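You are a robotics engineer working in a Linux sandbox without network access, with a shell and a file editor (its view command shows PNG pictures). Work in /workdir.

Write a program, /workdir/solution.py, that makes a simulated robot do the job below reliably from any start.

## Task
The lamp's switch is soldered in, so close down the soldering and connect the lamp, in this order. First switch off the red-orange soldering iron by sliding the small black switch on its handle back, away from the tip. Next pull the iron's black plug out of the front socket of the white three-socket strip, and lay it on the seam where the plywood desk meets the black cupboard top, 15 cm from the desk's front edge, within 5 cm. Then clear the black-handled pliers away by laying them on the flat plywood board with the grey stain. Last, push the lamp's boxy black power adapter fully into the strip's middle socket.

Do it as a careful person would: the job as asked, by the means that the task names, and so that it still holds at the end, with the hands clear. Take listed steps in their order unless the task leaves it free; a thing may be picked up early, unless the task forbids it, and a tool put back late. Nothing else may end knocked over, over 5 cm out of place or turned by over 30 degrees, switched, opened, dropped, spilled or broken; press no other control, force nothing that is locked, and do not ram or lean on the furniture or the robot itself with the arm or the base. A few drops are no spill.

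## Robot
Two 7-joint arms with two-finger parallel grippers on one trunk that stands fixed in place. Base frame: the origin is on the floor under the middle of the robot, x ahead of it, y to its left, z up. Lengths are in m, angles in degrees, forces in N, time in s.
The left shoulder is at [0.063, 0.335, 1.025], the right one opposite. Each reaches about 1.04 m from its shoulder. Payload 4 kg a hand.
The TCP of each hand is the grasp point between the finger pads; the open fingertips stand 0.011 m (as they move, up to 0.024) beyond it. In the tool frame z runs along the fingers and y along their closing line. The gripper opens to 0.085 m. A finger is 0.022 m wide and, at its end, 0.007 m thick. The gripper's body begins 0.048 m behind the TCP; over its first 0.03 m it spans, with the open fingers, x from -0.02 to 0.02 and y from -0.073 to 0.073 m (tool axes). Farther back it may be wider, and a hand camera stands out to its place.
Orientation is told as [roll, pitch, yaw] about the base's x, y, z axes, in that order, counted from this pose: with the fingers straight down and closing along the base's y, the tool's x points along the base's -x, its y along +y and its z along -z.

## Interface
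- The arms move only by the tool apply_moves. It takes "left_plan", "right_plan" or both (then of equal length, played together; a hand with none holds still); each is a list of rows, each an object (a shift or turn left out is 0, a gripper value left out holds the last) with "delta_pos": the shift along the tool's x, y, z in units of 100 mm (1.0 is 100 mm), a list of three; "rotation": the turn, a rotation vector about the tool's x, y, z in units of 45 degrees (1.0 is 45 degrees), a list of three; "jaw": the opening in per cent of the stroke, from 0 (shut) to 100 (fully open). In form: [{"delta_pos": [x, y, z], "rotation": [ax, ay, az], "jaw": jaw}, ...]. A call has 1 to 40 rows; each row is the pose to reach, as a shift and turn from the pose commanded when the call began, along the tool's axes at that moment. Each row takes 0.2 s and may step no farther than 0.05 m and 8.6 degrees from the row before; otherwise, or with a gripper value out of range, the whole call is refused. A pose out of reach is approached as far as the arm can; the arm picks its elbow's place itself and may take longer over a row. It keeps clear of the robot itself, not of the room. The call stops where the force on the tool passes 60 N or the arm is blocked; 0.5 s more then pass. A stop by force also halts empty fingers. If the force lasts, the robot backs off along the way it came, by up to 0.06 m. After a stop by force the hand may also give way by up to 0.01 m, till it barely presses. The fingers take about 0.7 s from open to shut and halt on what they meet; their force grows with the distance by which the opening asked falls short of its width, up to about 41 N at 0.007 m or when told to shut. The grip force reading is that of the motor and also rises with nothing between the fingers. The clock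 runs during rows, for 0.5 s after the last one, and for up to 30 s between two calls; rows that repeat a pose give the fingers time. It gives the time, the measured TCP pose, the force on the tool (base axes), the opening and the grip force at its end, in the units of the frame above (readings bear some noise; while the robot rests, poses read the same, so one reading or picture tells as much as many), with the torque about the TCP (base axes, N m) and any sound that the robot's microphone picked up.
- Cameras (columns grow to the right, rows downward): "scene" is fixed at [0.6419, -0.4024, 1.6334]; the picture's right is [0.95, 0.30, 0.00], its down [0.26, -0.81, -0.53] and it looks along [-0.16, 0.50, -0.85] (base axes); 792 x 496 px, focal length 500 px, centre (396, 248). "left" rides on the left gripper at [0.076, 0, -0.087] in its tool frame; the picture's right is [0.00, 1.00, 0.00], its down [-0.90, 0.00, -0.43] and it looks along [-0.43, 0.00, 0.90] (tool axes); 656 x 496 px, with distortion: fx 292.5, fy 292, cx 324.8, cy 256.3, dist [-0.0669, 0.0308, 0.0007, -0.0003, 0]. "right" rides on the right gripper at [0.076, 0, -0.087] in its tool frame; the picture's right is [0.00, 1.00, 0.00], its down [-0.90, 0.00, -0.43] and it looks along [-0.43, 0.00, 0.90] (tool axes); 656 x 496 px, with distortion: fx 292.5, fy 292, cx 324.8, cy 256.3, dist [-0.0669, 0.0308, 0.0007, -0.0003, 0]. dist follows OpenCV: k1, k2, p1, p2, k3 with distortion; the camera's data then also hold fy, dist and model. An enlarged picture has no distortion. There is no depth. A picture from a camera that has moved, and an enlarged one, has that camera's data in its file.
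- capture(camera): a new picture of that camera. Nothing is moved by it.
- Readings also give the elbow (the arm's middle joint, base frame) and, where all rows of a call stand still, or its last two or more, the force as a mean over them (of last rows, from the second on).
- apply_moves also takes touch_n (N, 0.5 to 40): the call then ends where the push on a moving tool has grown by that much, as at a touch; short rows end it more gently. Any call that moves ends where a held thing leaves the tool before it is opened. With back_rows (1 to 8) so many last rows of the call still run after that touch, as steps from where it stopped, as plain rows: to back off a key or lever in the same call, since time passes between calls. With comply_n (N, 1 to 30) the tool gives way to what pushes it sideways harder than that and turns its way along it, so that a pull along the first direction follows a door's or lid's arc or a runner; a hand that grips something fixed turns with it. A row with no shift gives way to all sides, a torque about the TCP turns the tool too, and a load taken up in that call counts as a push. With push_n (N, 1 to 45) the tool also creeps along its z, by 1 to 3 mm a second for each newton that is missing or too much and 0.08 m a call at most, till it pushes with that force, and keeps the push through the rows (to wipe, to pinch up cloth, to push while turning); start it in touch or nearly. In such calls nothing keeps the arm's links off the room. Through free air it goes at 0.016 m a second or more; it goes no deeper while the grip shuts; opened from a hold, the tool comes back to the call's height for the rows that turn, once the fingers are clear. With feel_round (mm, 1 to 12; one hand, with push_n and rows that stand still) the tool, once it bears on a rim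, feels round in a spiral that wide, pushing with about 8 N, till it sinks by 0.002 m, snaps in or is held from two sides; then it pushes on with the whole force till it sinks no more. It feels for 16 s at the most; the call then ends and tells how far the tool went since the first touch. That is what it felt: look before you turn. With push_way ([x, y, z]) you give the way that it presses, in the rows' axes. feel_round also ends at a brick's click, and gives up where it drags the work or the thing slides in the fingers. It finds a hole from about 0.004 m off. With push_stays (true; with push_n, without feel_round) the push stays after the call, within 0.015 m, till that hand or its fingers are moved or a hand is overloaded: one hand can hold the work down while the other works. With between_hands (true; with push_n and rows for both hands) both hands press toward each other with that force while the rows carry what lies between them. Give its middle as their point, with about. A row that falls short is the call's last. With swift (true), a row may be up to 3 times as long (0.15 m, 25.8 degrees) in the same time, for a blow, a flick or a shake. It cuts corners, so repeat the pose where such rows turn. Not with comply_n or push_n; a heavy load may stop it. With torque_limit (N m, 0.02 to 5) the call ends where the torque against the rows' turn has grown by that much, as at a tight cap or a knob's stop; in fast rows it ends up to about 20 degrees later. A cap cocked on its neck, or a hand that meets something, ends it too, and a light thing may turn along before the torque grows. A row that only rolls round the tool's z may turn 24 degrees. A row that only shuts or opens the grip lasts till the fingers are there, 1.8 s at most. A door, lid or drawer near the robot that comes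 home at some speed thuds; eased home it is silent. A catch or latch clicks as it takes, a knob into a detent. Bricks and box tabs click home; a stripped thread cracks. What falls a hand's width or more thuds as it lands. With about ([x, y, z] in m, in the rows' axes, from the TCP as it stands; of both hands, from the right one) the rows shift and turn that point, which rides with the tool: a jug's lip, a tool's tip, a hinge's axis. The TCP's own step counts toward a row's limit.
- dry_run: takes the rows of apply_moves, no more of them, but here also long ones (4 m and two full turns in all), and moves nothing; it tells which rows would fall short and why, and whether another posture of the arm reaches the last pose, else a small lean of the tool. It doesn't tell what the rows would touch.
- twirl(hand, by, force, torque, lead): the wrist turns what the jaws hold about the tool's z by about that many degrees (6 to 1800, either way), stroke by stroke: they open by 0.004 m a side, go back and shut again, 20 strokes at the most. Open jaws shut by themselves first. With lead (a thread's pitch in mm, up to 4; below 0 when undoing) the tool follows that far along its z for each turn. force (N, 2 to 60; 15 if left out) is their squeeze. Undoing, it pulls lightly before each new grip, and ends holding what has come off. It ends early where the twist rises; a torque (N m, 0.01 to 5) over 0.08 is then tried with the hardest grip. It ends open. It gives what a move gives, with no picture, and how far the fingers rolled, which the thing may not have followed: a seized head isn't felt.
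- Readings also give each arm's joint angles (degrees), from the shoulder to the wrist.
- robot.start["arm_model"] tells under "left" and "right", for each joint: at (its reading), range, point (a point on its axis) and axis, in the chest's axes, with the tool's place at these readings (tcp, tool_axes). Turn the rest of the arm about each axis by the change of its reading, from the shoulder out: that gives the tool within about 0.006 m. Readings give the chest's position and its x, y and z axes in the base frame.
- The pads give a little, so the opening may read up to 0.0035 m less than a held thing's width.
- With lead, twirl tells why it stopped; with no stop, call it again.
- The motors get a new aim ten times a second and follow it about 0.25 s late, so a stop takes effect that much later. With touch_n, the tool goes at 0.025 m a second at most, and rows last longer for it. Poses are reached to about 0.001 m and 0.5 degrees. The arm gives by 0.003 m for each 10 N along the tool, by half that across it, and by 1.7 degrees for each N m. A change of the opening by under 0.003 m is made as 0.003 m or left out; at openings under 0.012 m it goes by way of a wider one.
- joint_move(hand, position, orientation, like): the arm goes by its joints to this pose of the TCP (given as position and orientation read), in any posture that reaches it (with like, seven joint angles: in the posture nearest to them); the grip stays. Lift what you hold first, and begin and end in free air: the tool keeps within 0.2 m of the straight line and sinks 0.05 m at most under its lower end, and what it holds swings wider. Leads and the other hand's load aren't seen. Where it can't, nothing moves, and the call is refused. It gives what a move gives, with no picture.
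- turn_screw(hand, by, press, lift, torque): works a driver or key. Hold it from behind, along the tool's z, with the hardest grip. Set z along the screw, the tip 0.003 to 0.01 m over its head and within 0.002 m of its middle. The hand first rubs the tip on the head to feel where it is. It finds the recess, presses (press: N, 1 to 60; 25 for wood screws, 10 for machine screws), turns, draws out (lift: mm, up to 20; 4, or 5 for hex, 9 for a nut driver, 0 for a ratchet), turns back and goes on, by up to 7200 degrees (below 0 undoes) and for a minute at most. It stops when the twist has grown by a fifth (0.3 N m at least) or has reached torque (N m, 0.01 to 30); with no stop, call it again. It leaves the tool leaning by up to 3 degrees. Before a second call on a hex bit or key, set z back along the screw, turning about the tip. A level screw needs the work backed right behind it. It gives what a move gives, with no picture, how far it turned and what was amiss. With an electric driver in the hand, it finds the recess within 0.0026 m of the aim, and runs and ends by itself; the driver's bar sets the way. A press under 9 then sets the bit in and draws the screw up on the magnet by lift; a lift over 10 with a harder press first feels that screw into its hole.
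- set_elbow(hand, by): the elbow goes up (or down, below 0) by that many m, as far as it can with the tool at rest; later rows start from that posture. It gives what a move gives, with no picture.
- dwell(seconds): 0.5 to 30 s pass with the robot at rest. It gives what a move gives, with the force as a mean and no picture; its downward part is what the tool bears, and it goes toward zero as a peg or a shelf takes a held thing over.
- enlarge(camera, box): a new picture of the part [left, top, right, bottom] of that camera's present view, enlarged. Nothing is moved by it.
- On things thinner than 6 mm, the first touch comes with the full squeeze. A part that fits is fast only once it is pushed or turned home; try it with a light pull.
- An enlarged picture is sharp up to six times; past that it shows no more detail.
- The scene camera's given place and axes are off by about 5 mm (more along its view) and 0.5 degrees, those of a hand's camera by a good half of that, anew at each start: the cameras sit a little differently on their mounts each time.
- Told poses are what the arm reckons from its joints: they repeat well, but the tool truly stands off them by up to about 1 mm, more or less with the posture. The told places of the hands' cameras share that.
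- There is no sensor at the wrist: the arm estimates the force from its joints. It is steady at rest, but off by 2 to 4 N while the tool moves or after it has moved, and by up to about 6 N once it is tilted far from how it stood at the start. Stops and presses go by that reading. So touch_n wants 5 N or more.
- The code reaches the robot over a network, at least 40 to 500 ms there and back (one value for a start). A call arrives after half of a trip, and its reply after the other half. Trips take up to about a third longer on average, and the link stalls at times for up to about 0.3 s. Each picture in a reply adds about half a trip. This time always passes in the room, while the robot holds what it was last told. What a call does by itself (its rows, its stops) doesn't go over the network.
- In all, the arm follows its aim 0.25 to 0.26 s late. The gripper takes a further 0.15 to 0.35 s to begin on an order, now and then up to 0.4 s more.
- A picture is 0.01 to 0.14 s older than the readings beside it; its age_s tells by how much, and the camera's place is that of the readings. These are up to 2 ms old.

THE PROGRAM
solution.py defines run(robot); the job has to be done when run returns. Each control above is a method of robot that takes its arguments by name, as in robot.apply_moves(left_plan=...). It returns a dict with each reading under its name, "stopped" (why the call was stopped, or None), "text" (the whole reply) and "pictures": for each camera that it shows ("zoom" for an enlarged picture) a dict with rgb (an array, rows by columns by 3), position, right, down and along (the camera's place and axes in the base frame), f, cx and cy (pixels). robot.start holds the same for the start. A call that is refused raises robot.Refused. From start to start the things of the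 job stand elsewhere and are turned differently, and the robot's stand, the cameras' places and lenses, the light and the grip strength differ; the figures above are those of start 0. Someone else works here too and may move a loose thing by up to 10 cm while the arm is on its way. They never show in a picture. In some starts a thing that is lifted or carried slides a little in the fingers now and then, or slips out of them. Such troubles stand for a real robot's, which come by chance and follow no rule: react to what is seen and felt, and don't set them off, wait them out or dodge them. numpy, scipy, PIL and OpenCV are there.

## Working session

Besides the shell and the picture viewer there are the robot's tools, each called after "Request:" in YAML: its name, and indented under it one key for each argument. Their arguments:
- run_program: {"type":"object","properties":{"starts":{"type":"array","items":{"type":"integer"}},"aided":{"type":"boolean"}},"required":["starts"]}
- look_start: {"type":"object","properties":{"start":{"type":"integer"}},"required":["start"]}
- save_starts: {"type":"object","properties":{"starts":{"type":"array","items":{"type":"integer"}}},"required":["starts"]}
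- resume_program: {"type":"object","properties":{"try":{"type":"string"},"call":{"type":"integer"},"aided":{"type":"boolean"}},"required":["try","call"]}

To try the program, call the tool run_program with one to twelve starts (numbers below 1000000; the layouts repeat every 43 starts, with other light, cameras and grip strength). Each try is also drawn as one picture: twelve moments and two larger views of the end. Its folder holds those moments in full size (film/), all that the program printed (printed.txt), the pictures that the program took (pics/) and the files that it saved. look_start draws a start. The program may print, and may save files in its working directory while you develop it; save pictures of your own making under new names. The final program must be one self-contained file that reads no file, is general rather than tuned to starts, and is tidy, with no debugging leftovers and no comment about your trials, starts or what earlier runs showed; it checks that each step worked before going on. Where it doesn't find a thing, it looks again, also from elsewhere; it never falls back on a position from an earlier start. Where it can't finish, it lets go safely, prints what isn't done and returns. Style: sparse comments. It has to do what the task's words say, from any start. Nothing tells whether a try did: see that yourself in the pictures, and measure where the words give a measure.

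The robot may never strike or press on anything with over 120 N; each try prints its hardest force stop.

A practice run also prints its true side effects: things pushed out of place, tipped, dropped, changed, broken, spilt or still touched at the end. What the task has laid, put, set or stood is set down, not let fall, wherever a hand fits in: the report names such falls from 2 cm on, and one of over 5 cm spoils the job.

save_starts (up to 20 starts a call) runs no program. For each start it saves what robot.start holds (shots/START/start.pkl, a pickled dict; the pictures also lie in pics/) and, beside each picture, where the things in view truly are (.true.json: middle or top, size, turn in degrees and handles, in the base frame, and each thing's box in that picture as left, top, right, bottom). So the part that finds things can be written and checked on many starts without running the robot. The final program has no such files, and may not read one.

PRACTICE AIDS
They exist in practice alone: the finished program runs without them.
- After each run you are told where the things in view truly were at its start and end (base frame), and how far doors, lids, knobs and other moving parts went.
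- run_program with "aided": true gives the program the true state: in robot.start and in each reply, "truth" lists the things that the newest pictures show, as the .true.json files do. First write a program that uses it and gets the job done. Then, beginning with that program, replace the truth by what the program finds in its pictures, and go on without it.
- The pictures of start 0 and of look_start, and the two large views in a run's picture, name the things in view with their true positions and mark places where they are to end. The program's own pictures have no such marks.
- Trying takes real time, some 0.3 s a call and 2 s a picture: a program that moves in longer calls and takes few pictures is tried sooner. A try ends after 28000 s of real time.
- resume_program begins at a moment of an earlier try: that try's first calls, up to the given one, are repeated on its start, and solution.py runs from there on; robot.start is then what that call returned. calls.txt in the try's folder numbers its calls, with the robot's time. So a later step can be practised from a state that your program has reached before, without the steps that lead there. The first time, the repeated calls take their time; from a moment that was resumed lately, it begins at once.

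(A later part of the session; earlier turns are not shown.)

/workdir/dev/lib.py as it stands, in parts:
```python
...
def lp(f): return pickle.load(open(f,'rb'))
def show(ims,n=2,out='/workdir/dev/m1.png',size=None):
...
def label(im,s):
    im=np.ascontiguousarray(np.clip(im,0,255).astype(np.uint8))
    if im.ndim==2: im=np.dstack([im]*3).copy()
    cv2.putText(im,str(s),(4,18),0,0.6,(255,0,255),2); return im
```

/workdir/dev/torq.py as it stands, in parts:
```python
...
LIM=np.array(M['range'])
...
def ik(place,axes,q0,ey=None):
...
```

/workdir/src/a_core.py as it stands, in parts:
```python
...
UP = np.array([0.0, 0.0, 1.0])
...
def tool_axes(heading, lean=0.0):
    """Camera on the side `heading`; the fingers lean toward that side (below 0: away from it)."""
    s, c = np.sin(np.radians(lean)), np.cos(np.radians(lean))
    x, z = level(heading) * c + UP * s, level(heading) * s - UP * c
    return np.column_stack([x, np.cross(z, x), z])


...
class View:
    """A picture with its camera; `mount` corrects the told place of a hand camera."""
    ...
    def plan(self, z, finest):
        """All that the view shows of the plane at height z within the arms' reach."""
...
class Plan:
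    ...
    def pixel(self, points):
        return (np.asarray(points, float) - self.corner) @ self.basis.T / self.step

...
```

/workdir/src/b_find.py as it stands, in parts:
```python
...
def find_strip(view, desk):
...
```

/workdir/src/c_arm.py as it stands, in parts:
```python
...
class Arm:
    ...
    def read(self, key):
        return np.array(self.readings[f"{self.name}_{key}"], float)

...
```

```bash
cd /workdir && cat dev/lib.py dev/sm.py dev/t1.py dev/t2.py; ls runs; ls runs/018_start8; cat dev/torq.py; cat dev/torq3.py
```

```text
import sys,pickle,glob,json,os
src=''.join(open(f).read() for f in sorted(glob.glob('/workdir/src/[ab]_*.py')))
exec(compile(src,'src','exec'),globals())
def lp(f): return pickle.load(open(f,'rb'))
def show(ims,n=2,out='/workdir/dev/m1.png',size=None):
    t=[]
    for im in ims:
        im=np.asarray(im)
        if im.dtype==bool: im=im*255
        im=np.clip(im,0,255).astype(np.uint8)
        if im.ndim==2: im=np.dstack([im]*3)
        if size: 
            sc=min(size[0]/im.shape[1],size[1]/im.shape[0]); im=cv2.resize(im,None,fx=sc,fy=sc,interpolation=cv2.INTER_AREA if sc<1 else cv2.INTER_LINEAR)
        t.append(im)
    H=max(i.shape[0] for i in t)+3; W=max(i.shape[1] for i in t)+3
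    c=np.zeros((H*((len(t)+n-1)//n),W*n,3),np.uint8)
    for k,im in enumerate(t): c[k//n*H:k//n*H+im.shape[0],k%n*W:k%n*W+im.shape[1]]=im
    cv2.imwrite(out,c[:,:,::-1])
def label(im,s):
    im=np.ascontiguousarray(np.clip(im,0,255).astype(np.uint8))
    if im.ndim==2: im=np.dstack([im]*3).copy()
    cv2.putText(im,str(s),(4,18),0,0.6,(255,0,255),2); return im
# summary of runs: misses, stops, things moved between pictures
import sys,re,glob,ast,numpy as np
for d in sys.argv[1:]:
    L=open(d+'/log.txt').read().split('\n'); last={}; out=[]; step=''
    for i,l in enumerate(L):
        if l.startswith('=='): step=l[3:]
        elif l.startswith(('MISSED','gap','touch depth','feel depth','NOTE')): out.append(re.sub(r'(\d\.\d{4})\d+',r'\1',l)+f'@{i}')
        elif 'limit' in l or 'blocked' in l or 'left the tool' in l or 'short' in l or 'thud' in l: out.append(f'STOP@{i}({step}): '+l.split('] ')[-1][:90])
        elif 'PIC' in l:
            for n,c,y,t in ast.literal_eval(l[l.index('['):]):
                own={'on plug':'unplug',' pliers':'clear_pliers','adapter':'plug_in'}.get(n)
                if n in last and np.linalg.norm(np.subtract(c,last[n]))>0.012 and (own!=step or not last.get(n+'!')) and c[2]<0.78 and not (own==step and last[n][2]>0.78):
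                    out.append(f'MOVED@{i}({step}) {n} {last[n]}->{c} y{y} t{t}')
                last[n]=c
    print(d[5:],' | '.join(out), open(d+'/printed.txt').read()[-300:] if glob.glob(d+'/printed.txt') else '')
exec(open('/workdir/dev/lib.py').read())
import time
def V(f):
    d=lp(f); return View(d['pic'], None if 'scene' in f else np.zeros(6))
def tr(d):
    T={}
    for f in sorted(glob.glob(d+'/v*.pkl')):
        for t in lp(f)['state'].get('truth',[]): T[t['name']]=t
    return T
mm=lambda a: str(np.round(np.array(a)[:2]*1000).astype(int).tolist()).replace(' ','')
def one(d):
    g=lambda k: V(glob.glob(f'{d}/v{k:03d}*.pkl')[0])
    T=tr(d); c=lambda n: np.array(T[n]['centre']); res={}
    for name,ks,fmt in [
      ('iron',[0,1,2,3,4,9,10,12],lambda r:f"{mm(r.slider-c('soldering iron switch'))}{bearing(r.back):.0f}/{r.set_back*1000:.1f}"),
      ('strip',[0,1,2,3,4,15],lambda r:f"{mm(r.place-c('socket'))}{bearing(r.along):.0f}"),
      ('board',[0,1,3,4,7,8],lambda r:f"{mm(r.place-c('plywood offcut'))}{r.angle:.0f}"),
      ('pliers',[0,1,3,4,5,6,15],lambda r:f"{mm(r.pivot-c('flat-nose pliers')-[0.0345,-0.0211,0])}{r.heading:.0f}/{r.spread:.0f}/{r.value:.2f}"),
      ('seam',[2,3,4,13,17],lambda r:f"{mm(r.place-c('socket')+[0.745,0.36,0])}{bearing(r.across):.0f}"),
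      ('adapter',[0,1,2,3,4,13,14,15,17],lambda r:f"{mm(r.place-c('lamp power adapter')-[0.0055,-0.0071,0])}{bearing(r.axes[:,2]):.0f}")]:
        if name not in sys.argv[1:]: continue
        out=[]
        for k in ks:
            r=globals()['find_'+name](g(k),0.75)
            out.append('-' if r is None else fmt(r))
        res[name]=d[14:]+' '+' '.join(out)
    return res
if __name__=='__main__':
    from multiprocessing import Pool
    cv2.setNumThreads(1)
    t=time.time()
    R=Pool(2).map(one,sorted(glob.glob('runs/011_start*')))
    for n in R[0]:
        print(n)
        for r in R: print('  ',r[n])
    print(time.time()-t)
exec(open('/workdir/dev/lib.py').read())
import time
def hand(st,n='left'): return np.array(st[n+'_position']), Rotation.from_euler('xyz',st[n+'_orientation'],degrees=True).as_matrix()@TOOL_AT_ZERO
ims=[]
for f in sys.argv[1:]:
    d=lp(f); v=View(d['pic'],d['mount']); h=hand(d['state']); t=time.time()
    p,val=fit_held_adapter(v,h,np.array([0,0,0.026,40.]))
    c,ax=h[0]+h[1]@p[:3],h[1]@turn([0,p[3],0])
    T=[o for o in d['state'].get('truth',[]) if 'adapter' in o['name']]
    print(f[5:],np.round(p[:3]*1000,1),round(p[3],1),'val %.2f'%val,'t %.1f'%(time.time()-t),'world',c.round(4),'tilt %.1f'%np.degrees(np.arccos(-ax[2,2])),[(o['centre'],o['tilt']) for o in T])
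    im=v.rgb.copy(); pts,_=adapter_outline(c,ax,v.place)
    for q in v.project(np.r_[pts,[c+ax@[0.0095,0,0.033]]]): cv2.circle(im,(int(q[0]*16),int(q[1]*16)),24,(0,255,0),-1,cv2.LINE_AA,4)
    ims.append(label(im,f[5:].replace('_plug_in_leftz.pkl','')))
show(ims,2 if len(ims)<5 else 4,size=(656,496) if len(ims)<5 else (400,300))
003_start0
004_start0
005_start0
006_start0
007_start0
008_start0
010_start0
011_start11
011_start13
011_start14
011_start15
011_start16
011_start2
011_start24
011_start26
011_start3
011_start4
011_start6
011_start7
012_start6
013_start15
013_start2
014_start15
014_start2
015_start2
016_start12
016_start18
016_start21
016_start27
016_start4
016_start7
017_start2
017_start3
018_start1
018_start10
018_start12
018_start6
018_start8
018_start9
calls.txt
film
film.png
log.txt
pics
printed.txt
solution.py
v000_survey_right.pkl
v001_survey_right.pkl
v002_survey_left.pkl
v003_survey_left.pkl
v004_survey_leftz.pkl
v005_survey_leftz.pkl
v006_survey_leftz.pkl
v007_survey_leftz.pkl
v008_survey_leftz.pkl
v009_switch_off_leftz.pkl
v010_switch_off_rightz.pkl
v011_switch_off_rightz.pkl
v012_switch_off_leftz.pkl
v013_unplug_leftz.pkl
v014_unplug_left.pkl
v015_unplug_leftz.pkl
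v016_clear_pliers_rightz.pkl
v017_clear_pliers_rightz.pkl
v018_clear_pliers_right.pkl
v019_clear_pliers_right.pkl
v020_clear_pliers_right.pkl
v021_clear_pliers_rightz.pkl
v022_plug_in_leftz.pkl
v023_plug_in_leftz.pkl
v024_plug_in_left.pkl
v025_plug_in_leftz.pkl
v026_plug_in_leftz.pkl
v027_plug_in_leftz.pkl
v028_plug_in_leftz.pkl
v029_plug_in_leftz.pkl
v030_plug_in_leftz.pkl
v031_plug_in_leftz.pkl
v032_plug_in_leftz.pkl
v033_plug_in_leftz.pkl
v034_plug_in_left.pkl
v035_plug_in_left.pkl
v036_plug_in_left.pkl
v037_plug_in_left.pkl
v038_plug_in_right.pkl
v039_plug_in_right.pkl
v040_plug_in_right.pkl
v041_plug_in_scene.pkl
v042_plug_in_leftz.pkl
v043_plug_in_left.pkl
v044_plug_in_left.pkl
v045_plug_in_left.pkl
v046_plug_in_right.pkl
v047_plug_in_right.pkl
v048_plug_in_right.pkl
v049_plug_in_scene.pkl
v050_plug_in_leftz.pkl
v051_plug_in_left.pkl
v052_plug_in_left.pkl
v053_plug_in_left.pkl
v054_plug_in_right.pkl
v055_plug_in_right.pkl
v056_plug_in_right.pkl
v057_plug_in_scene.pkl
exec(open('/workdir/dev/lib.py').read())
S=lp('/workdir/shots/2/start.pkl'); M=S['arm_model']['left']
P0=np.array(M['point'])+[0,0,1.0246]; A0=np.array(M['axis']); A0/=np.linalg.norm(A0,axis=1)[:,None]; Q0=np.array(M['at']); T0=np.array(M['tcp'])+[0,0,1.0246]; R0=np.array(M['tool_axes']); R0=Rotation.from_matrix(R0).as_matrix()
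LIM=np.array(M['range'])
def fk(q):
    R=np.eye(3); t=np.zeros(3); P=[];A=[]
    for i in range(7):
        p=R@P0[i]+t; a=R@A0[i]; P.append(p);A.append(a)
        Ri=turn(a*(q[i]-Q0[i])); R=Ri@R; t=Ri@(t-p)+p
    return np.array(P),np.array(A),R@T0+t,R@R0
def grav(q):
    P,A,T,R=fk(q)
    z=R[:,2]
    coms=[(1,1.1636,P[1]+(P[2]-P[1])*0.47),(2,1.1636,P[2]+(P[3]-P[2])*0.56),(3,0.93,P[3]+(P[4]-P[3])*0.36),(4,0.678,P[4]+(P[5]-P[4])*0.6),(5,0.678,P[5]+z*0.045),(6,0.5,P[5]+z*0.136),(6,1.1,P[5]+z*0.21)]
    tau=np.zeros(7)
    for k,m,c in coms:
        for j in range(k+1): tau[j]+=A[j]@np.cross(c-P[j],[0,0,9.81*m])
    J=np.array([np.cross(A[j],T-P[j]) for j in range(7)])
    return tau,J,P
TM=np.array([39,39,39,39,9,9,9.])
def maxf(q,d=UP):
    tau,J,P=grav(q); g=J@d
    f=np.where(abs(g)>1e-4,(np.sign(g)*TM-tau)/np.where(abs(g)>1e-4,g,1),1e3)
    return f.min(),int(f.argmin())+1
def ik(place,axes,q0,ey=None):
    def r(q):
        P,A,T,R=fk(q)
        o=[(T-place)*100,turn_between(R,axes)/2,(q-q0)*1e-3]
        if ey is not None:
            n=unit(P[5]-P[1]); e=P[3]-P[1]; e=e-n*(e@n); u=unit(UP-n*n[2]); s=np.cross(n,u)
            o.append([(np.degrees(np.arctan2(e@s,e@u))-ey)/5])
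        return np.concatenate(o)
    s=optimize.least_squares(r,np.clip(q0,LIM[:,0]+1,LIM[:,1]-1),bounds=(LIM[:,0],LIM[:,1])); return s.x,s.cost
if __name__=='__main__':
    q=np.array([-157.3, -66.7, -126.9, 53.5, -48.6, 77.9, -71.6])
    tau,J,P=grav(q); print(fk(q)[2],P[3],tau.round(1),maxf(q))
    for F in ([-5.7,.6,17],[-11.3,1.9,19.6],[-18.1,3.6,22]): print((tau+J@F).round(1))
    for pl in ([0.705,0.26,0.806],[0.705,0.36,0.806],[0.655,0.36,0.806]):
      print(pl)
      for hd,ln in ((90,0),(90,20),(90,40),(90,-20),(90,-40),(0,20),(0,35),(0,50),(180,-20),(180,-35),(180,-50)):
        out=[]
        for sw in (-30,0,30,50,70,90):
            q0=np.array([25,55,50,70,-40,70,-hd*0.8])
            q,c=ik(np.array(pl),tool_axes(hd,ln),q0,sw)
            out.append('%5.1f(j%d)'%maxf(q) if c<0.05 else '    -    ')
        print('  ',hd,ln,*out)
exec(open('/workdir/dev/torq.py').read().split("if __name__")[0])
for c in ([0.5715,0.318,0.77],[0.5715,0.218,0.77],[0.4715,0.318,0.77],[0.62,0.3,0.77]):
  print(c)
  for hd,ln in ((128,50),(128,40),(128,30),(128,20),(128,10),(308,-50),(308,-40)):
    out=[]
    ax=tool_axes(hd,ln); pl=np.array(c)-0.026*ax[:,2]
    for up in (0,0.08):
      for sw in (0,30,60,80):
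        best=None
        for q7 in (-110,60):
            q,cst=ik(pl+up*UP,ax,np.array([40,70,60,50,-30,100,q7]),sw)
            if best is None or cst<best[1]: best=(q,cst)
        q,cst=best
        out.append('(%3d %3d %4d)'%(q[3],q[5],q[6]) if cst<0.01 else '      -       ')
    print('  ',hd,ln,*out)
```

```bash
cd /workdir && cat runs/018_start8/log.txt | sed -n '/== plug_in/,$p' | cut -c1-330 | head -60; cat runs/018_start8/printed.txt | tail -30
```

```text
== plug_in
    apply_moves left [0.6841, 0.3602, 0.9424] [-0.1, 7.8, 179.5] F [-1.6, -1.7, -0.9] w 0.0851 j [18, 47, 47, 66, -36, 73, 26] el [0.36, 0.24, 1.31] 
    PIC v022_plug_in_leftz [('on plug', [0.589, 0.286, 0.771], 177.0, 3), (' pliers', [0.703, 0.122, 0.774], -9.0, 0), (' offcut', [0.73, 0.12, 0.759], -90.0, 0), ('adapter', [0.516, 0.325, 0.77], -58.0, 90), ('ng iron', [0.469, 0.06, 0.766], -95.0, 1)]
    apply_moves left [0.4581, 0.3194, 0.9721] [-0.1, 7.8, 179.6] F [-0.9, -2.0, -1.4] w 0.0851 j [50, 17, 61, 110, -20, 55, 20] el [0.15, 0.24, 1.42] 
    PIC v023_plug_in_leftz [('on plug', [0.589, 0.286, 0.771], 177.0, 3), (' pliers', [0.703, 0.122, 0.774], -9.0, 0), (' offcut', [0.73, 0.12, 0.759], -90.0, 0), ('adapter', [0.516, 0.325, 0.77], -58.0, 90), ('ng iron', [0.469, 0.06, 0.766], -95.0, 1)]
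    apply_moves left [0.5469, 0.2858, 0.8657] [0.1, 50.4, -50.0] F [0.0, 1.1, -0.7] w 0.0825 j [40, 82, 82, 47, -34, 115, -114] el [0.39, 0.07, 1.07] 
    PIC v024_plug_in_left [('on plug', [0.589, 0.286, 0.771], 177.0, 3), (' pliers', [0.703, 0.122, 0.774], -9.0, 0), (' offcut', [0.73, 0.12, 0.759], -90.0, 0), ('adapter', [0.516, 0.325, 0.77], -58.0, 90), ('ng iron', [0.469, 0.06, 0.766], -95.0, 1)]
    apply_moves left [0.5362, 0.2971, 0.8084] [0.0, 50.4, -50.1] F [0.1, 0.6, -0.2] w 0.0825 j [41, 85, 75, 52, -33, 107, -116] el [0.38, 0.06, 1.06] 
    apply_moves left [0.5323, 0.3031, 0.7868] [0.0, 50.4, -50.1] F [-0.1, 1.7, 0.5] w 0.0825 j [41, 86, 74, 54, -33, 104, -117] el [0.38, 0.06, 1.05] 
    apply_moves left [0.5325, 0.3033, 0.7873] [0.1, 50.4, -50.0] F [-0.7, 1.9, 3.5] w 0.0624 j [41, 86, 74, 54, -33, 104, -117] el [0.38, 0.06, 1.05] 
    PIC v025_plug_in_leftz [('on plug', [0.59, 0.285, 0.771], 177.0, 2), (' pliers', [0.703, 0.122, 0.774], -9.0, 0), (' offcut', [0.73, 0.12, 0.759], -90.0, 0), ('adapter', [0.515, 0.325, 0.77], 127.0, 90), ('ng iron', [0.469, 0.06, 0.766], -95.0, 1)]
    apply_moves left [0.5317, 0.3028, 0.8318] [0.2, 50.4, -50.0] F [0.4, 2.0, -1.0] w 0.0624 j [42, 83, 77, 55, -31, 107, -114] el [0.38, 0.06, 1.07] 
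    apply_moves left [0.6295, 0.3314, 0.8475] [0.4, -39.8, -0.3] F [-2.1, -0.2, -1.8] w 0.0624 j [46, 60, 76, 122, -115, 56, -88] el [0.32, 0.07, 1.23] 
    PIC v026_plug_in_leftz [('on plug', [0.655, 0.289, 0.772], -151.0, 40), (' pliers', [0.703, 0.122, 0.774], -9.0, 0), (' offcut', [0.73, 0.12, 0.759], -90.0, 0), ('adapter', [0.647, 0.332, 0.82], 0.0, 2), ('ng iron', [0.469, 0.06, 0.766], -95.0, 1)]
    apply_moves left [0.728, 0.3596, 0.8474] [0.4, -39.8, -0.4] F [-5.2, -1.2, -3.1] w 0.0624 j [36, 64, 73, 103, -109, 54, -101] el [0.37, 0.11, 1.2] 
    PIC v027_plug_in_leftz [('on plug', [0.655, 0.289, 0.772], -151.0, 40), (' pliers', [0.703, 0.122, 0.774], -9.0, 0), (' offcut', [0.73, 0.12, 0.759], -90.0, 0), ('adapter', [0.745, 0.359, 0.82], 0.0, 2)]
    apply_moves left [0.7274, 0.3598, 0.8403] [0.4, -39.7, -0.3] F [-4.6, -1.5, -2.8] w 0.0624 j [36, 65, 72, 103, -110, 54, -100] el [0.38, 0.11, 1.2] 
    PIC v028_plug_in_leftz [('on plug', [0.655, 0.289, 0.772], -151.0, 40), (' pliers', [0.703, 0.122, 0.774], -9.0, 0), (' offcut', [0.73, 0.12, 0.759], -90.0, 0), ('adapter', [0.745, 0.36, 0.813], 0.0, 2)]
    apply_moves left [0.728, 0.3592, 0.826] [0.2, -40.1, -0.1] F [-2.5, -1.8, -1.7] w 0.0624 j [36, 66, 71, 103, -113, 53, -98] el [0.38, 0.11, 1.19] stopped in row 17 (left hand): TOUCH; the commanded pose now lies on the row's line, as far along as the tool got
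    PIC v029_plug_in_leftz [('on plug', [0.655, 0.289, 0.772], -151.0, 40), (' pliers', [0.703, 0.122, 0.774], -9.0, 0), (' offcut', [0.73, 0.12, 0.759], -90.0, 0), ('adapter', [0.746, 0.359, 0.798], 0.0, 2)]
touch depth 0.006791885704089395
    apply_moves left [0.7262, 0.359, 0.8189] [0.5, -41.2, -0.1] F [-2.4, -2.0, -2.1] w 0.0624 j [36, 66, 69, 105, -117, 52, -95] el [0.38, 0.11, 1.19] stopped in row 3 (left hand): it sank and bears again, or is held from two sides; the commanded pose is now the measured one
    PIC v030_plug_in_leftz [('on plug', [0.655, 0.289, 0.772], -151.0, 40), (' pliers', [0.703, 0.122, 0.774], -9.0, 0), (' offcut', [0.73, 0.12, 0.759], -90.0, 0), ('adapter', [0.744, 0.359, 0.792], 0.0, 2)]
feel depth 0.01389188570408939
    apply_moves left [0.7262, 0.3591, 0.8189] [0.4, -41.2, 0.0] F [-2.9, -1.7, -2.3] w 0.0832 j [36, 66, 69, 105, -117, 52, -95] el [0.38, 0.11, 1.19] 
    apply_moves left [0.7097, 0.3588, 0.8426] [0.4, -41.2, 0.0] F [-2.9, -1.0, -3.9] w 0.0832 j [37, 63, 71, 108, -114, 52, -94] el [0.37, 0.11, 1.21] 
    apply_moves left [0.7099, 0.3597, 0.9129] [0.4, -41.2, -0.1] F [-2.9, -2.5, -2.5] w 0.0832 j [39, 56, 76, 105, -101, 53, -103] el [0.34, 0.12, 1.26] 
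    apply_moves left [0.6966, 0.3609, 0.9424] [-0.2, 4.6, -89.9] F [-0.5, -1.9, -1.6] w 0.0832 j [21, 61, 72, 48, -53, 95, -65] el [0.41, 0.21, 1.22] 
    apply_moves left [0.683, 0.3611, 0.9427] [0.2, 7.8, -179.9] F [-1.1, -0.7, -2.3] w 0.0832 j [22, 50, 58, 66, -45, 77, 30] el [0.37, 0.22, 1.29] 
    PIC v031_plug_in_leftz [('on plug', [0.655, 0.289, 0.772], -151.0, 40), (' pliers', [0.703, 0.122, 0.774], -9.0, 0), (' offcut', [0.73, 0.12, 0.759], -90.0, 0), ('adapter', [0.744, 0.36, 0.792], 0.0, 1)]
MISSED the adapter doesn't stand in the socket
    apply_moves right [0.4351, -0.3003, 1.1278] [-0.2, 12.2, -179.9] F [0.2, 1.4, -1.1] w 0.0851 j [-12, 0, -17, 93, 1, 75, -5] el [0.06, -0.33, 1.45] 
    apply_moves right [0.4351, -0.3003, 1.1274] [-0.2, 12.1, -179.9] F [0.1, 1.4, -1.2] w 0.0851 j [-12, 0, -17, 93, 1, 75, -5] el [0.06, -0.34, 1.45] 
    apply_moves right [0.4403, -0.2999, 1.0994] [-0.2, 12.1, -179.9] F [-0.2, 0.9, 2.1] w 0.0851 j [-12, 1, -18, 97, 1, 70, -6] el [0.07, -0.34, 1.45] 
    apply_moves left [0.6803, 0.3618, 0.9729] [0.1, 7.8, -179.8] F [-1.7, -1.4, -2.4] w 0.0832 j [22, 49, 59, 63, -44, 81, 29] el [0.36, 0.22, 1.3] 
    apply_moves left [0.6806, 0.3616, 1.0732] [0.1, 7.8, -179.8] F [-1.6, -1.5, -0.3] w 0.0832 j [17, 46, 60, 47, -43, 96, 22] el [0.35, 0.25, 1.32] 
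    apply_moves left [0.4397, 0.3008, 1.099] [0.0, 12.3, 179.9] F [-2.4, -0.4, -0.3] w 0.0832 j [78, -3, 71, 99, 4, 70, -8] el [0.07, 0.35, 1.44] 
    apply_moves left [0.6831, 0.3609, 0.9412] [0.1, 8.1, 180.0] F [-1.8, -1.5, -1.2] w 0.0832 j [21, 49, 53, 67, -41, 74, 28] el [0.36, 0.22, 1.3] 
    PIC v032_plug_in_leftz [('on plug', [0.655, 0.289, 0.772], -151.0, 40), (' pliers', [0.703, 0.122, 0.774], -9.0, 0), (' offcut', [0.73, 0.12, 0.759], -90.0, 0), ('adapter', [0.744, 0.36, 0.792], 0.0, 1)]
    apply_moves left [0.4565, 0.3189, 0.9719] [0.0, 8.2, 179.9] F [-1.5, -2.2, -1.9] w 0.0832 j [55, 19, 69, 111, -24, 56, 24] el [0.15, 0.22, 1.42] 
    PIC v033_plug_in_leftz [('on plug', [0.655, 0.289, 0.772], -151.0, 40), (' pliers', [0.703, 0.122, 0.774], -9.0, 0), (' offcut', [0.73, 0.12, 0.759], -90.0, 0), ('adapter', [0.744, 0.36, 0.792], 0.0, 1), ('ng iron', [0.469, 0.06, 0.766], -95.0, 1)]
    PIC v034_plug_in_left [('on plug', [0.655, 0.289, 0.772], -151.0, 40), (' pliers', [0.703, 0.122, 0.774], -9.0, 0), (' offcut', [0.73, 0.12, 0.759], -90.0, 0), ('adapter', [0.744, 0.36, 0.792], 0.0, 1), ('ng iron', [0.469, 0.06, 0.766], -95.0, 1)]
    apply_moves left [0.4399, 0.3016, 1.0992] [0.3, 12.1, -180.0] F [-1.1, -2.0, -0.8] w 0.0832 j [81, -3, 74, 99, 5, 70, -8] el [0.07, 0.35, 1.45] 
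    apply_moves left [0.5594, 0.2, 1.1186] [0.1, 12.0, 179.9] F [-0.5, -1.8, -0.1] w 0.0832 j [54, 27, 64, 72, -26, 83, 6] el [0.18, 0.18, 1.4] 
    PIC v035_plug_in_left [('on plug', [0.655, 0.289, 0.772], -151.0, 40), (' pliers', [0.703, 0.122, 0.774], -9.0, 0), (' offcut', [0.73, 0.12, 0.759], -90.0, 0), ('adapter', [0.744, 0.36, 0.792], 0.0, 1), ('ng iron', [0.469, 0.06, 0.766], -95.0, 1)]
    apply_moves left [0.6796, 0.1997, 1.1192] [0.2, 11.9, 179.9] F [-1.6, -1.9, -1.5] w 0.0832 j [31, 43, 56, 40, -38, 96, 3] el [0.32, 0.19, 1.33] 
    PIC v036_plug_in_left [('on plug', [0.655, 0.289, 0.772], -151.0, 40), (' pliers', [0.703, 0.122, 0.774], -9.0, 0), (' offcut', [0.73, 0.12, 0.759], -90.0, 0), ('adapter', [0.744, 0.36, 0.792], 0.0, 1)]
    apply_moves left [0.3993, 0.2013, 1.119] [0.2, 12.1, 179.9] F [-1.2, -0.4, -1.3] w 0.0832 j [99, -8, 66, 97, 14, 76, -35] el [0.08, 0.38, 1.44] 
    PIC v037_plug_in_left [('on plug', [0.655, 0.289, 0.772], -151.0, 40), (' pliers', [0.703, 0.122, 0.774], -9.0, 0), (' offcut', [0.73, 0.12, 0.759], -90.0, 0), ('adapter', [0.744, 0.36, 0.792], 0.0, 1), ('ng iron', [0.469, 0.06, 0.766], -95.0, 1)]
    apply_moves left [0.4392, 0.3013, 1.0996] [0.3, 12.0, 179.9] F [-2.4, -1.3, 0.1] w 0.0832 j [100, -14, 80, 99, 18, 73, -22] el [0.09, 0.42, 1.43] 
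    apply_moves right [0.5602, -0.1996, 1.1198] [-0.2, 12.1, -179.9] F [-0.1, 0.6, 0.7] w 0.0851 j [3, 21, -21, 70, 12, 79, -23] el [0.21, -0.33, 1.42] 
    PIC v038_plug_in_right [('on plug', [0.655, 0.289, 0.772], -151.0, 40), (' pliers', [0.703, 0.122, 0.774], -9.0, 0), (' offcut', [0.73, 0.12, 0.759], -90.0, 0), ('adapter', [0.744, 0.36, 0.792], 0.0, 1), ('ng iron', [0.469, 0.06, 0.766], -95.0, 1)]
    apply_moves right [0.6799, -0.1997, 1.1199] [-0.3, 12.2, -179.9] F [0.9, 0.6, -0.7] w 0.0851 j [7, 40, -18, 38, 15, 92, -18] el [0.33, -0.3, 1.35] 
    PIC v039_plug_in_right [('on plug', [0.655, 0.289, 0.772], -151.0, 40), (' pliers', [0.703, 0.122, 0.774], -9.0, 0), (' offcut', [0.73, 0.12, 0.759], -90.0, 0), ('adapter', [0.744, 0.36, 0.792], 0.0, 1), ('ng iron', [0.469, 0.06, 0.766], -95.0, 1)]
    apply_moves right [0.4006, -0.1992, 1.1193] [0.1, 12.1, -179.9] F [0.7, 0.9, -0.5] w 0.0851 j [2, -1, -23, 95, 5, 75, -26] el [0.05, -0.34, 1.45] 
    PIC v040_plug_in_right [('on plug', [0.655, 0.289, 0.772], -151.0, 40), (' pliers', [0.703, 0.122, 0.774], -9.0, 0), (' offcut', [0.73, 0.12, 0.759], -90.0, 0), ('adapter', [0.744, 0.36, 0.792], 0.0, 1)]
    apply_moves right [0.4406, -0.3001, 1.0996] [0.0, 12.0, -180.0] F [1.9, 1.5, 0.7] w 0.0851 j [-8, 1, -13, 97, 2, 70, -6] el [0.07, -0.34, 1.44] 
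    PIC v041_plug_in_scene [('on plug', [0.655, 0.289, 0.772], -151.0, 40), (' pliers', [0.703, 0.122, 0.774], -9.0, 0), (' offcut', [0.73, 0.12, 0.759], -90.0, 0), ('adapter', [0.744, 0.36, 0.792], 0.0, 1), ('ng iron', [0.469, 0.06, 0.766], -95.0, 1)]
MISSED the adapter can't be seen
    apply_moves right [0.4357, -0.2993, 1.1294] [0.1, 12.1, -179.9] F [0.8, 0.7, -0.7] w 0.0851 j [-8, 0, -13, 92, 1, 76, -6] el [0.06, -0.34, 1.45] 
Stopped, as the adapter can't be seen. Not done: plugging the lamp's adapter into the middle socket.
```

```bash
cd /workdir && python3 - <<'E'
exec(open('/workdir/dev/lib.py').read())
fs=['runs/018_start8/v0%d_plug_in_left%s.pkl'%(k,z) for k,z in ((22,'z'),(23,'z'),(24,''),(25,'z'),(26,'z'),(27,'z'),(28,'z'),(30,'z'),(31,'z'))]
show([label(lp(f)['pic']['rgb'],f[16:20]) for f in fs],3,size=(520,394))
E
```

```text
(no output)
```

View /workdir/dev/m1.png

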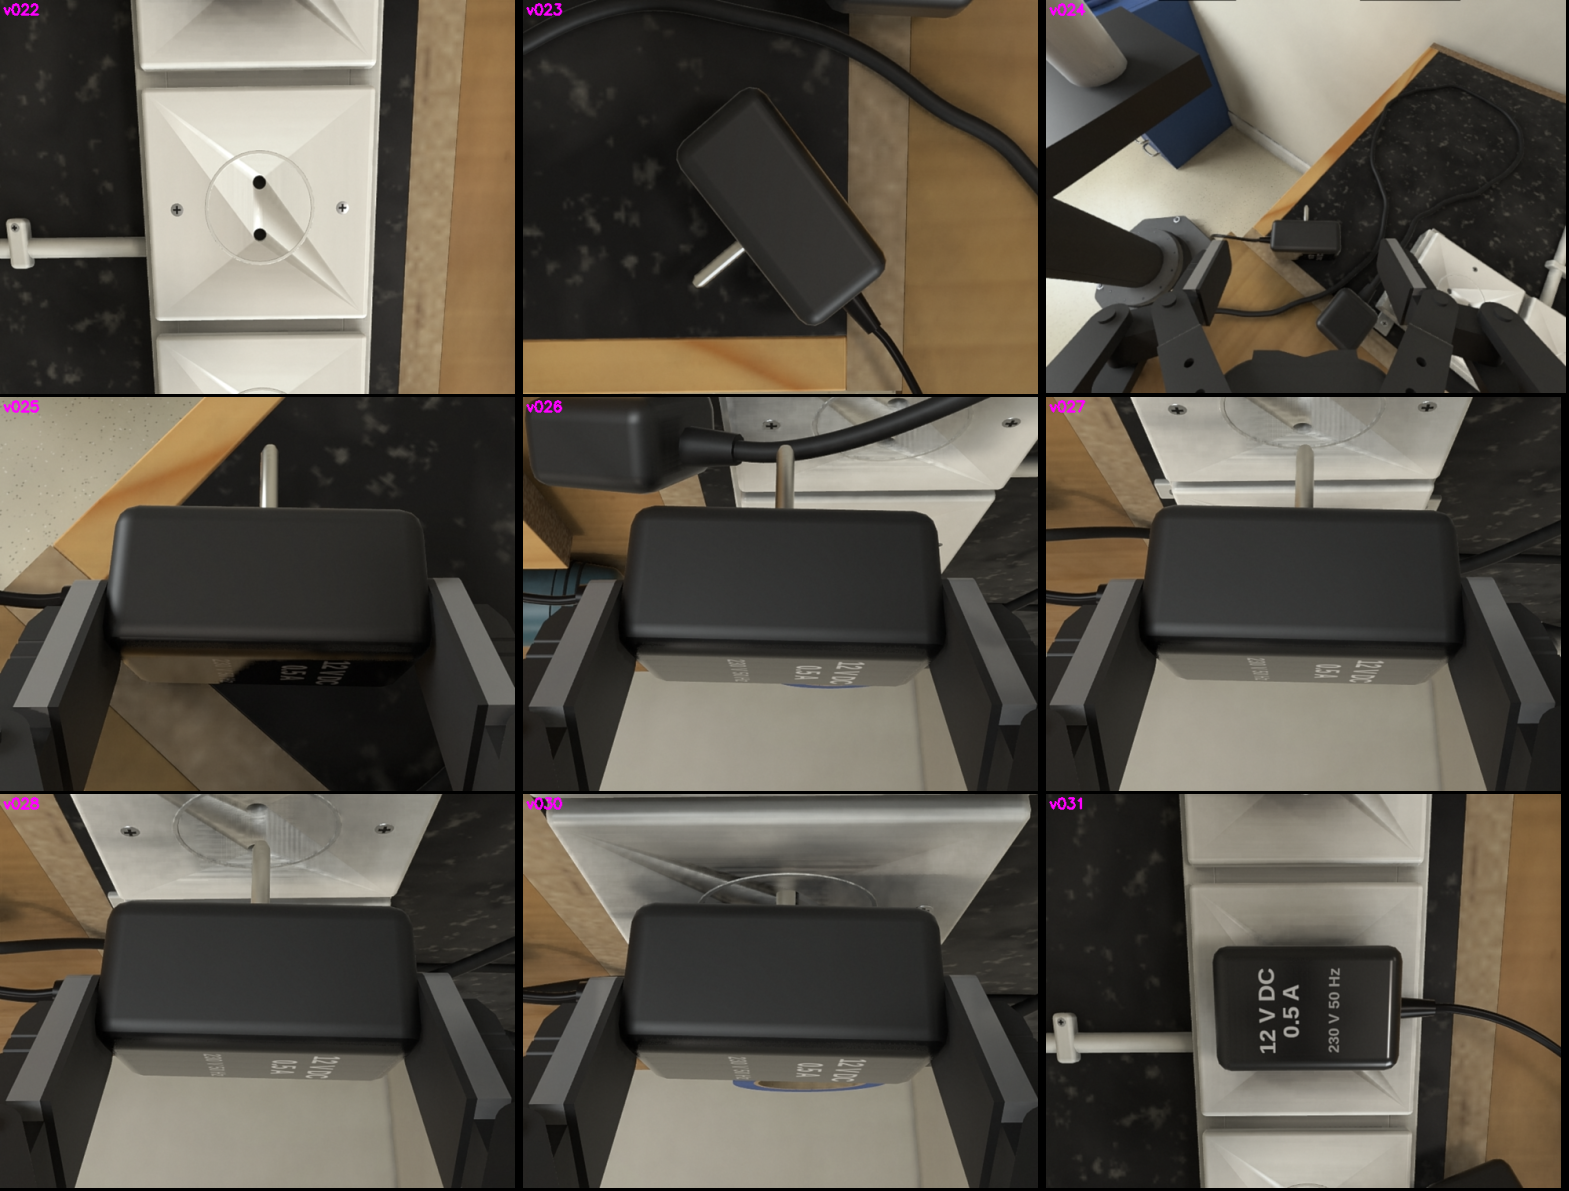

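```bash
cd /workdir && cat > dev/torq4.py <<'E'
exec(open('/workdir/dev/torq.py').read().split("if __name__")[0])
print(LIM.tolist())
def row(ax,pl,q0s):
    out=[]
    for sw in (0,30,60,80):
        best=None
        for q0 in q0s:
            q,cst=ik(pl,ax,np.array(q0,float),sw)
            if best is None or cst<best[1]-1e-4: best=(q,cst)
        q,cst=best
        out.append(('%4d'*7%tuple(q))+' |' if cst<0.02 else ' '*14+'-'+' '*13+' |')
    return ''.join(out)
for c in ([0.5715,0.318,0.77],[0.5715,0.218,0.77],[0.4715,0.318,0.77],[0.64,0.39,0.77]):
  print(c)
  for hd,ln in ((308,-30),(308,-35),(308,-40)):
    ax=tool_axes(hd,ln); pl=np.array(c)-0.026*ax[:,2]
    print('  ',hd,ln,row(ax,pl+0.05*UP,[[40,70,60,50,-30,100,60],[40,70,60,50,-30,100,-110]]))
for c in ([0.795,0.26,0.801],[0.795,0.36,0.801],[0.695,0.36,0.801]):
  print(c)
  for hd,ln in ((0,50),(0,55),(0,60)):
    ax=tool_axes(hd,ln); pl=np.array(c)-0.026*ax[:,2]
    print('  ',hd,ln,row(ax,pl,[[36,66,69,105,-117,52,85]]))
E
python3 dev/torq4.py; grep -n "PIC v02[5-9]\|PIC v03" runs/014_start15/log.txt | cut -c1-300
```

```text
[[-175.0, 175.0], [-126.0, 126.0], [-175.0, 175.0], [2.0, 145.0], [-175.0, 175.0], [-117.0, 117.0], [-175.0, 175.0]]
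[0.5715, 0.318, 0.77]
   308 -30   13  56   1  60  17  86  34 |  28  60  36  61  -8  85  51 |  37  69  66  61 -32  91  67 |  40  77  85  62 -47  99  76 |
   308 -35   15  60   1  54  19  93  34 |  27  63  34  55  -5  91  49 |  36  72  65  56 -29  96  64 |  39  79  84  56 -44 102  72 |
   308 -40   16  65   1  48  21  99  34 |  27  67  34  49  -2  97  48 |  35  74  64  49 -26 101  61 |  37  81  83  50 -41 106  69 |
[0.5715, 0.218, 0.77]
   308 -30   22  61   1  50  13  94  28 |  33  63  34  51 -11  94  43 |  42  71  65  51 -35 100  56 |  44  78  84  51 -50 107  63 |
   308 -35   23  66   1  42  15 102  29 |  32  68  33  43  -9 101  41 |  39  74  64  43 -33 106  53 |  42  80  83  43 -48 112  60 |
   308 -40   24  71   2  32  17 110  30 |  31  73  33  33  -7 109  40 |  37  77  63  34 -31 113  50 |  39  82  82  35 -47 116  56 |
[0.4715, 0.318, 0.77]
   308 -30   16  45   1  86  17  73  28 |  38  50  40  87  -8  72  52 |  50  64  71  87 -32  80  74 |  53  75  88  87 -45  91  86 |
   308 -35   17  49   1  81  18  79  26 |  38  53  38  82  -5  76  49 |  49  66  69  83 -29  84  70 |  52  77  87  83 -42  93  82 |
   308 -40   19  52   1  77  20  84  25 |  37  56  37  78  -3  81  46 |  49  69  67  79 -25  87  67 |  52  79  85  79 -39  95  79 |
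[0.64, 0.39, 0.77]
   308 -30    6  66   1  39  19  95  44 |  15  67  33  40  -6  94  56 |  22  73  64  41 -32  98  67 |  24  79  83  41 -49 103  73 |
   308 -35    7  70   2  31  22 102  45 |  15  72  33  32  -3 101  54 |  20  76  63  32 -29 104  63 |  22  81  82  33 -46 108  68 |
   308 -40    9  77   3  20  25 110  47 |  13  77  33  21  -1 109  53 |  17  80  62  22 -27 111  60 |  19  83  82  22 -44 114  63 |
[0.795, 0.26, 0.801]
   0 50               -              |  31  56  37 100-146  24 119 |  45  71  67 100-131  42  84 |  49  83  83 100-130  55  68 |
   0 55               -              |  32  58  37 103-161  31 133 |  46  72  65 104-144  44  94 |  50  85  81 104-141  54  75 |
   0 60               -              |  32  60  35 106-171  39 140 |  46  75  63 106-156  47 102 |  51  87  79 107-151  54  81 |
[0.795, 0.36, 0.801]
   0 50   -2  50   1 100-170  20 172 |  20  56  38 101-137  33 120 |  33  70  67 101-131  52  92 |  37  83  83 101-133  64  78 |
   0 55   -2  52   1 103-172  31 174 |  19  57  37 104-150  39 131 |  34  72  65 105-142  54 100 |  38  85  81 105-143  65  84 |
   0 60               -              |  19  60  35 107-159  47 138 |  34  75  63 107-153  58 107 |  39  87  79 107-152  66  89 |
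[0.695, 0.36, 0.801]
   0 50               -              |  23  51  40 120-147  45 133 |  38  68  69 121-138  62 105 |  42  82  84 121-137  75  89 |
   0 55               -              |  22  54  38 124-156  53 140 |  37  71  66 124-147  67 110 |  42  85  81 124-146  77  93 |
   0 60               -              |  21  58  36 126-163  63 145 |  37  74  63 126-157  72 115 |  42  88  78 126-156  80  96 |
```

```bash
cd /workdir && python3 - <<'E'
exec(open('/workdir/dev/lib.py').read())
ims=[]
for k in (2,3):
    d=lp(glob.glob('runs/018_start6/v00%d*'%k)[0]); v=View(d['pic'],np.zeros(6))
    r=find_strip(v,0.75); print(r)
    p=v.plan(0.78,0.001); im=p.rgb*p.seen[...,None]; im=np.ascontiguousarray(im.astype(np.uint8))
    if r: cv2.circle(im,tuple(int(a) for a in p.pixel(r.place)),8,(255,0,0),2)
    ims+= [v.rgb,im]
show(ims,2,size=(560,420))
E
grep -n -B6 -A3 MISSED runs/018_start12/log.txt | cut -c1-260 | head -30
```

```text
namespace(place=array([0.41164563, 0.35004896, 0.78      ]), along=array([ 6.123234e-17, -1.000000e+00,  0.000000e+00]))
namespace(place=array([0.74501018, 0.25916904, 0.78      ]), along=array([1., 0., 0.]))
29-    PIC v009_switch_off_leftz [('on plug', [0.605, 0.36, 0.783], 180.0, 0), (' pliers', [0.523, -0.199, 0.756], -90.0, 0), (' offcut', [0.68, 0.12, 0.759], -90.0, 0), ('adapter', [0.466, 0.325, 0.77], -58.0, 90), ('ng iron', [0.42, 0.061, 0.766], -96.0, 1)]
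30-    apply_moves left [0.4323, 0.1667, 0.8365] [0.1, -35.1, -96.8] F [1.6, -0.4, 1.6] w 0.0554 j [32, 44, 50, 118, -70, 75, -22] el [0.32, 0.18, 1.32] 
31-    apply_moves left [0.4273, 0.1264, 0.7787] [0.1, -35.1, -97.0] F [1.6, 0.1, 1.3] w 0.0554 j [34, 52, 45, 119, -80, 71, -18] el [0.34, 0.15, 1.28] 
32-    apply_moves left [0.4273, 0.1266, 0.7788] [0.1, -35.1, -97.0] F [1.4, 0.3, 0.9] w 0.0308 j [34, 52, 45, 119, -80, 71, -18] el [0.34, 0.15, 1.28] 
33-    apply_moves right [0.3583, 0.0429, 0.9323] [0.3, 8.4, 173.8] F [-1.1, 0.7, 1.3] w 0.085 j [42, 28, -21, 94, 21, 58, -78] el [0.21, -0.2, 1.4] 
34-    apply_moves right [0.3584, 0.0424, 0.9325] [0.2, 8.4, 173.7] F [-1.3, 0.5, 1.2] w 0.085 j [42, 28, -21, 94, 21, 58, -78] el [0.21, -0.2, 1.4] 
35:MISSED the right hand didn't get to its place
36-    apply_moves right [0.3584, 0.0424, 0.9324] [0.2, 8.4, 173.7] F [-1.1, 0.7, 1.0] w 0.085 j [42, 28, -21, 94, 21, 58, -78] el [0.21, -0.2, 1.4] 
37-    apply_moves right [0.3584, 0.0424, 0.9324] [0.2, 8.4, 173.7] F [-1.4, 0.4, 1.3] w 0.085 j [42, 28, -21, 94, 21, 58, -78] el [0.21, -0.2, 1.4] 
38-    apply_moves right [0.4405, -0.301, 1.0993] [-0.2, 11.6, -179.7] F [-0.8, -0.1, 1.7] w 0.085 j [-2, 1, -7, 97, 1, 70, -5] el [0.07, -0.34, 1.45] 
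--
154-    apply_moves left [0.6776, 0.36, 0.8206] [-2.0, -41.6, 1.2] F [-0.1, -2.4, 2.4] w 0.0827 j [36, 63, 68, 115, -121, 55, -84] el [0.37, 0.12, 1.21] 
155-    apply_moves left [0.6615, 0.3608, 0.8439] [-2.0, -41.6, 1.2] F [-0.2, -2.2, 1.8] w 0.0831 j [37, 59, 70, 118, -118, 55, -84] el [0.35, 0.12, 1.24] 
156-    apply_moves left [0.6619, 0.3608, 0.914] [-1.9, -41.6, 1.2] F [-1.2, -2.0, 0.2] w 0.0831 j [40, 50, 75, 115, -104, 52, -93] el [0.31, 0.13, 1.29] 
157-    apply_moves left [0.6479, 0.3599, 0.9435] [-0.2, 5.2, -90.2] F [0.0, -1.8, -1.0] w 0.0827 j [28, 56, 71, 64, -47, 88, -59] el [0.38, 0.18, 1.26] 
158-    apply_moves left [0.6336, 0.3602, 0.944] [0.1, 8.1, -179.7] F [2.1, -1.6, -0.2] w 0.0831 j [25, 42, 53, 79, -38, 68, 30] el [0.32, 0.22, 1.33] 
159-    PIC v032_plug_in_leftz [('on plug', [0.615, 0.29, 0.77], -155.0, 56), (' pliers', [0.651, 0.127, 0.774], -9.0, 0), (' offcut', [0.68, 0.12, 0.759], -90.0, 0), ('adapter', [0.695, 0.36, 0.791], 0.0, 1)]
160:MISSED the adapter doesn't stand in the socket
161-    apply_moves right [0.4364, -0.3005, 1.1285] [-0.7, 11.6, 179.9] F [-1.5, -0.1, -0.6] w 0.085 j [-12, 1, -16, 92, 0, 76, -5] el [0.06, -0.34, 1.45] 
162-    apply_moves right [0.4365, -0.3005, 1.1282] [-0.7, 11.6, 180.0] F [-1.6, -0.5, -0.3] w 0.085 j [-12, 1, -16, 92, 0, 76, -5] el [0.06, -0.34, 1.45] 
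163-    apply_moves right [0.4396, -0.3, 1.0999] [0.2, 12.0, -179.9] F [-0.8, 0.3, 0.5] w 0.085 j [-11, 1, -17, 97, 2, 70, -6] el [0.07, -0.34, 1.45] 
--
182-    apply_moves right [0.6799, -0.2001, 1.1197] [0.2, 12.1, -179.9] F [-1.6, -2.0, -0.4] w 0.085 j [8, 40, -17, 38, 15, 92, -18] el [0.33, -0.3, 1.35] 
183-    PIC v040_plug_in_right [('on plug', [0.615, 0.29, 0.77], -155.0, 56), (' pliers', [0.651, 0.127, 0.774], -9.0, 0), (' offcut', [0.68, 0.12, 0.759], -90.0, 0), ('adapter', [0.695, 0.36, 0.791], 0.0, 1), ('ng iron', [0.42, 0.061, 0.766], -96.0, 1)]
184-    apply_moves right [0.3996, -0.2002, 1.1203] [0.2, 12.1, -179.9] F [0.3, -0.1, -1.6] w 0.085 j [4, -1, -21, 95, 5, 75, -26] el [0.05, -0.34, 1.44] 
185-    PIC v041_plug_in_right [('on plug', [0.615, 0.29, 0.77], -155.0, 56), (' pliers', [0.651, 0.127, 0.774], -9.0, 0), (' offcut', [0.68, 0.12, 0.759], -90.0, 0), ('adapter', [0.695, 0.36, 0.791], 0.0, 1)]
186-    apply_moves right [0.44, -0.3001, 1.1003] [0.1, 12.1, -179.9] F [0.6, 1.2, 0.3] w 0.085 j [-5, 1, -11, 97, 2, 70, -6] el [0.07, -0.34, 1.45] 
187-    PIC v042_plug_in_scene [('on plug', [0.615, 0.29, 0.77], -155.0, 56), (' pliers', [0.651, 0.127, 0.774], -9.0, 0), (' offcut', [0.68, 0.12, 0.759], -90.0, 0), ('adapter', [0.695, 0.36, 0.791], 0.0, 1), ('ng iron', [0.42, 0.061, 0.766], -96.0, 1)]
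188:MISSED the adapter can't be seen
189-    apply_moves right [0.4358, -0.3001, 1.1301] [0.2, 12.1, -179.9] F [-2.1, -0.3, -0.7] w 0.085 j [-5, 0, -11, 92, 1, 76, -6] el [0.06, -0.34, 1.45] 
```

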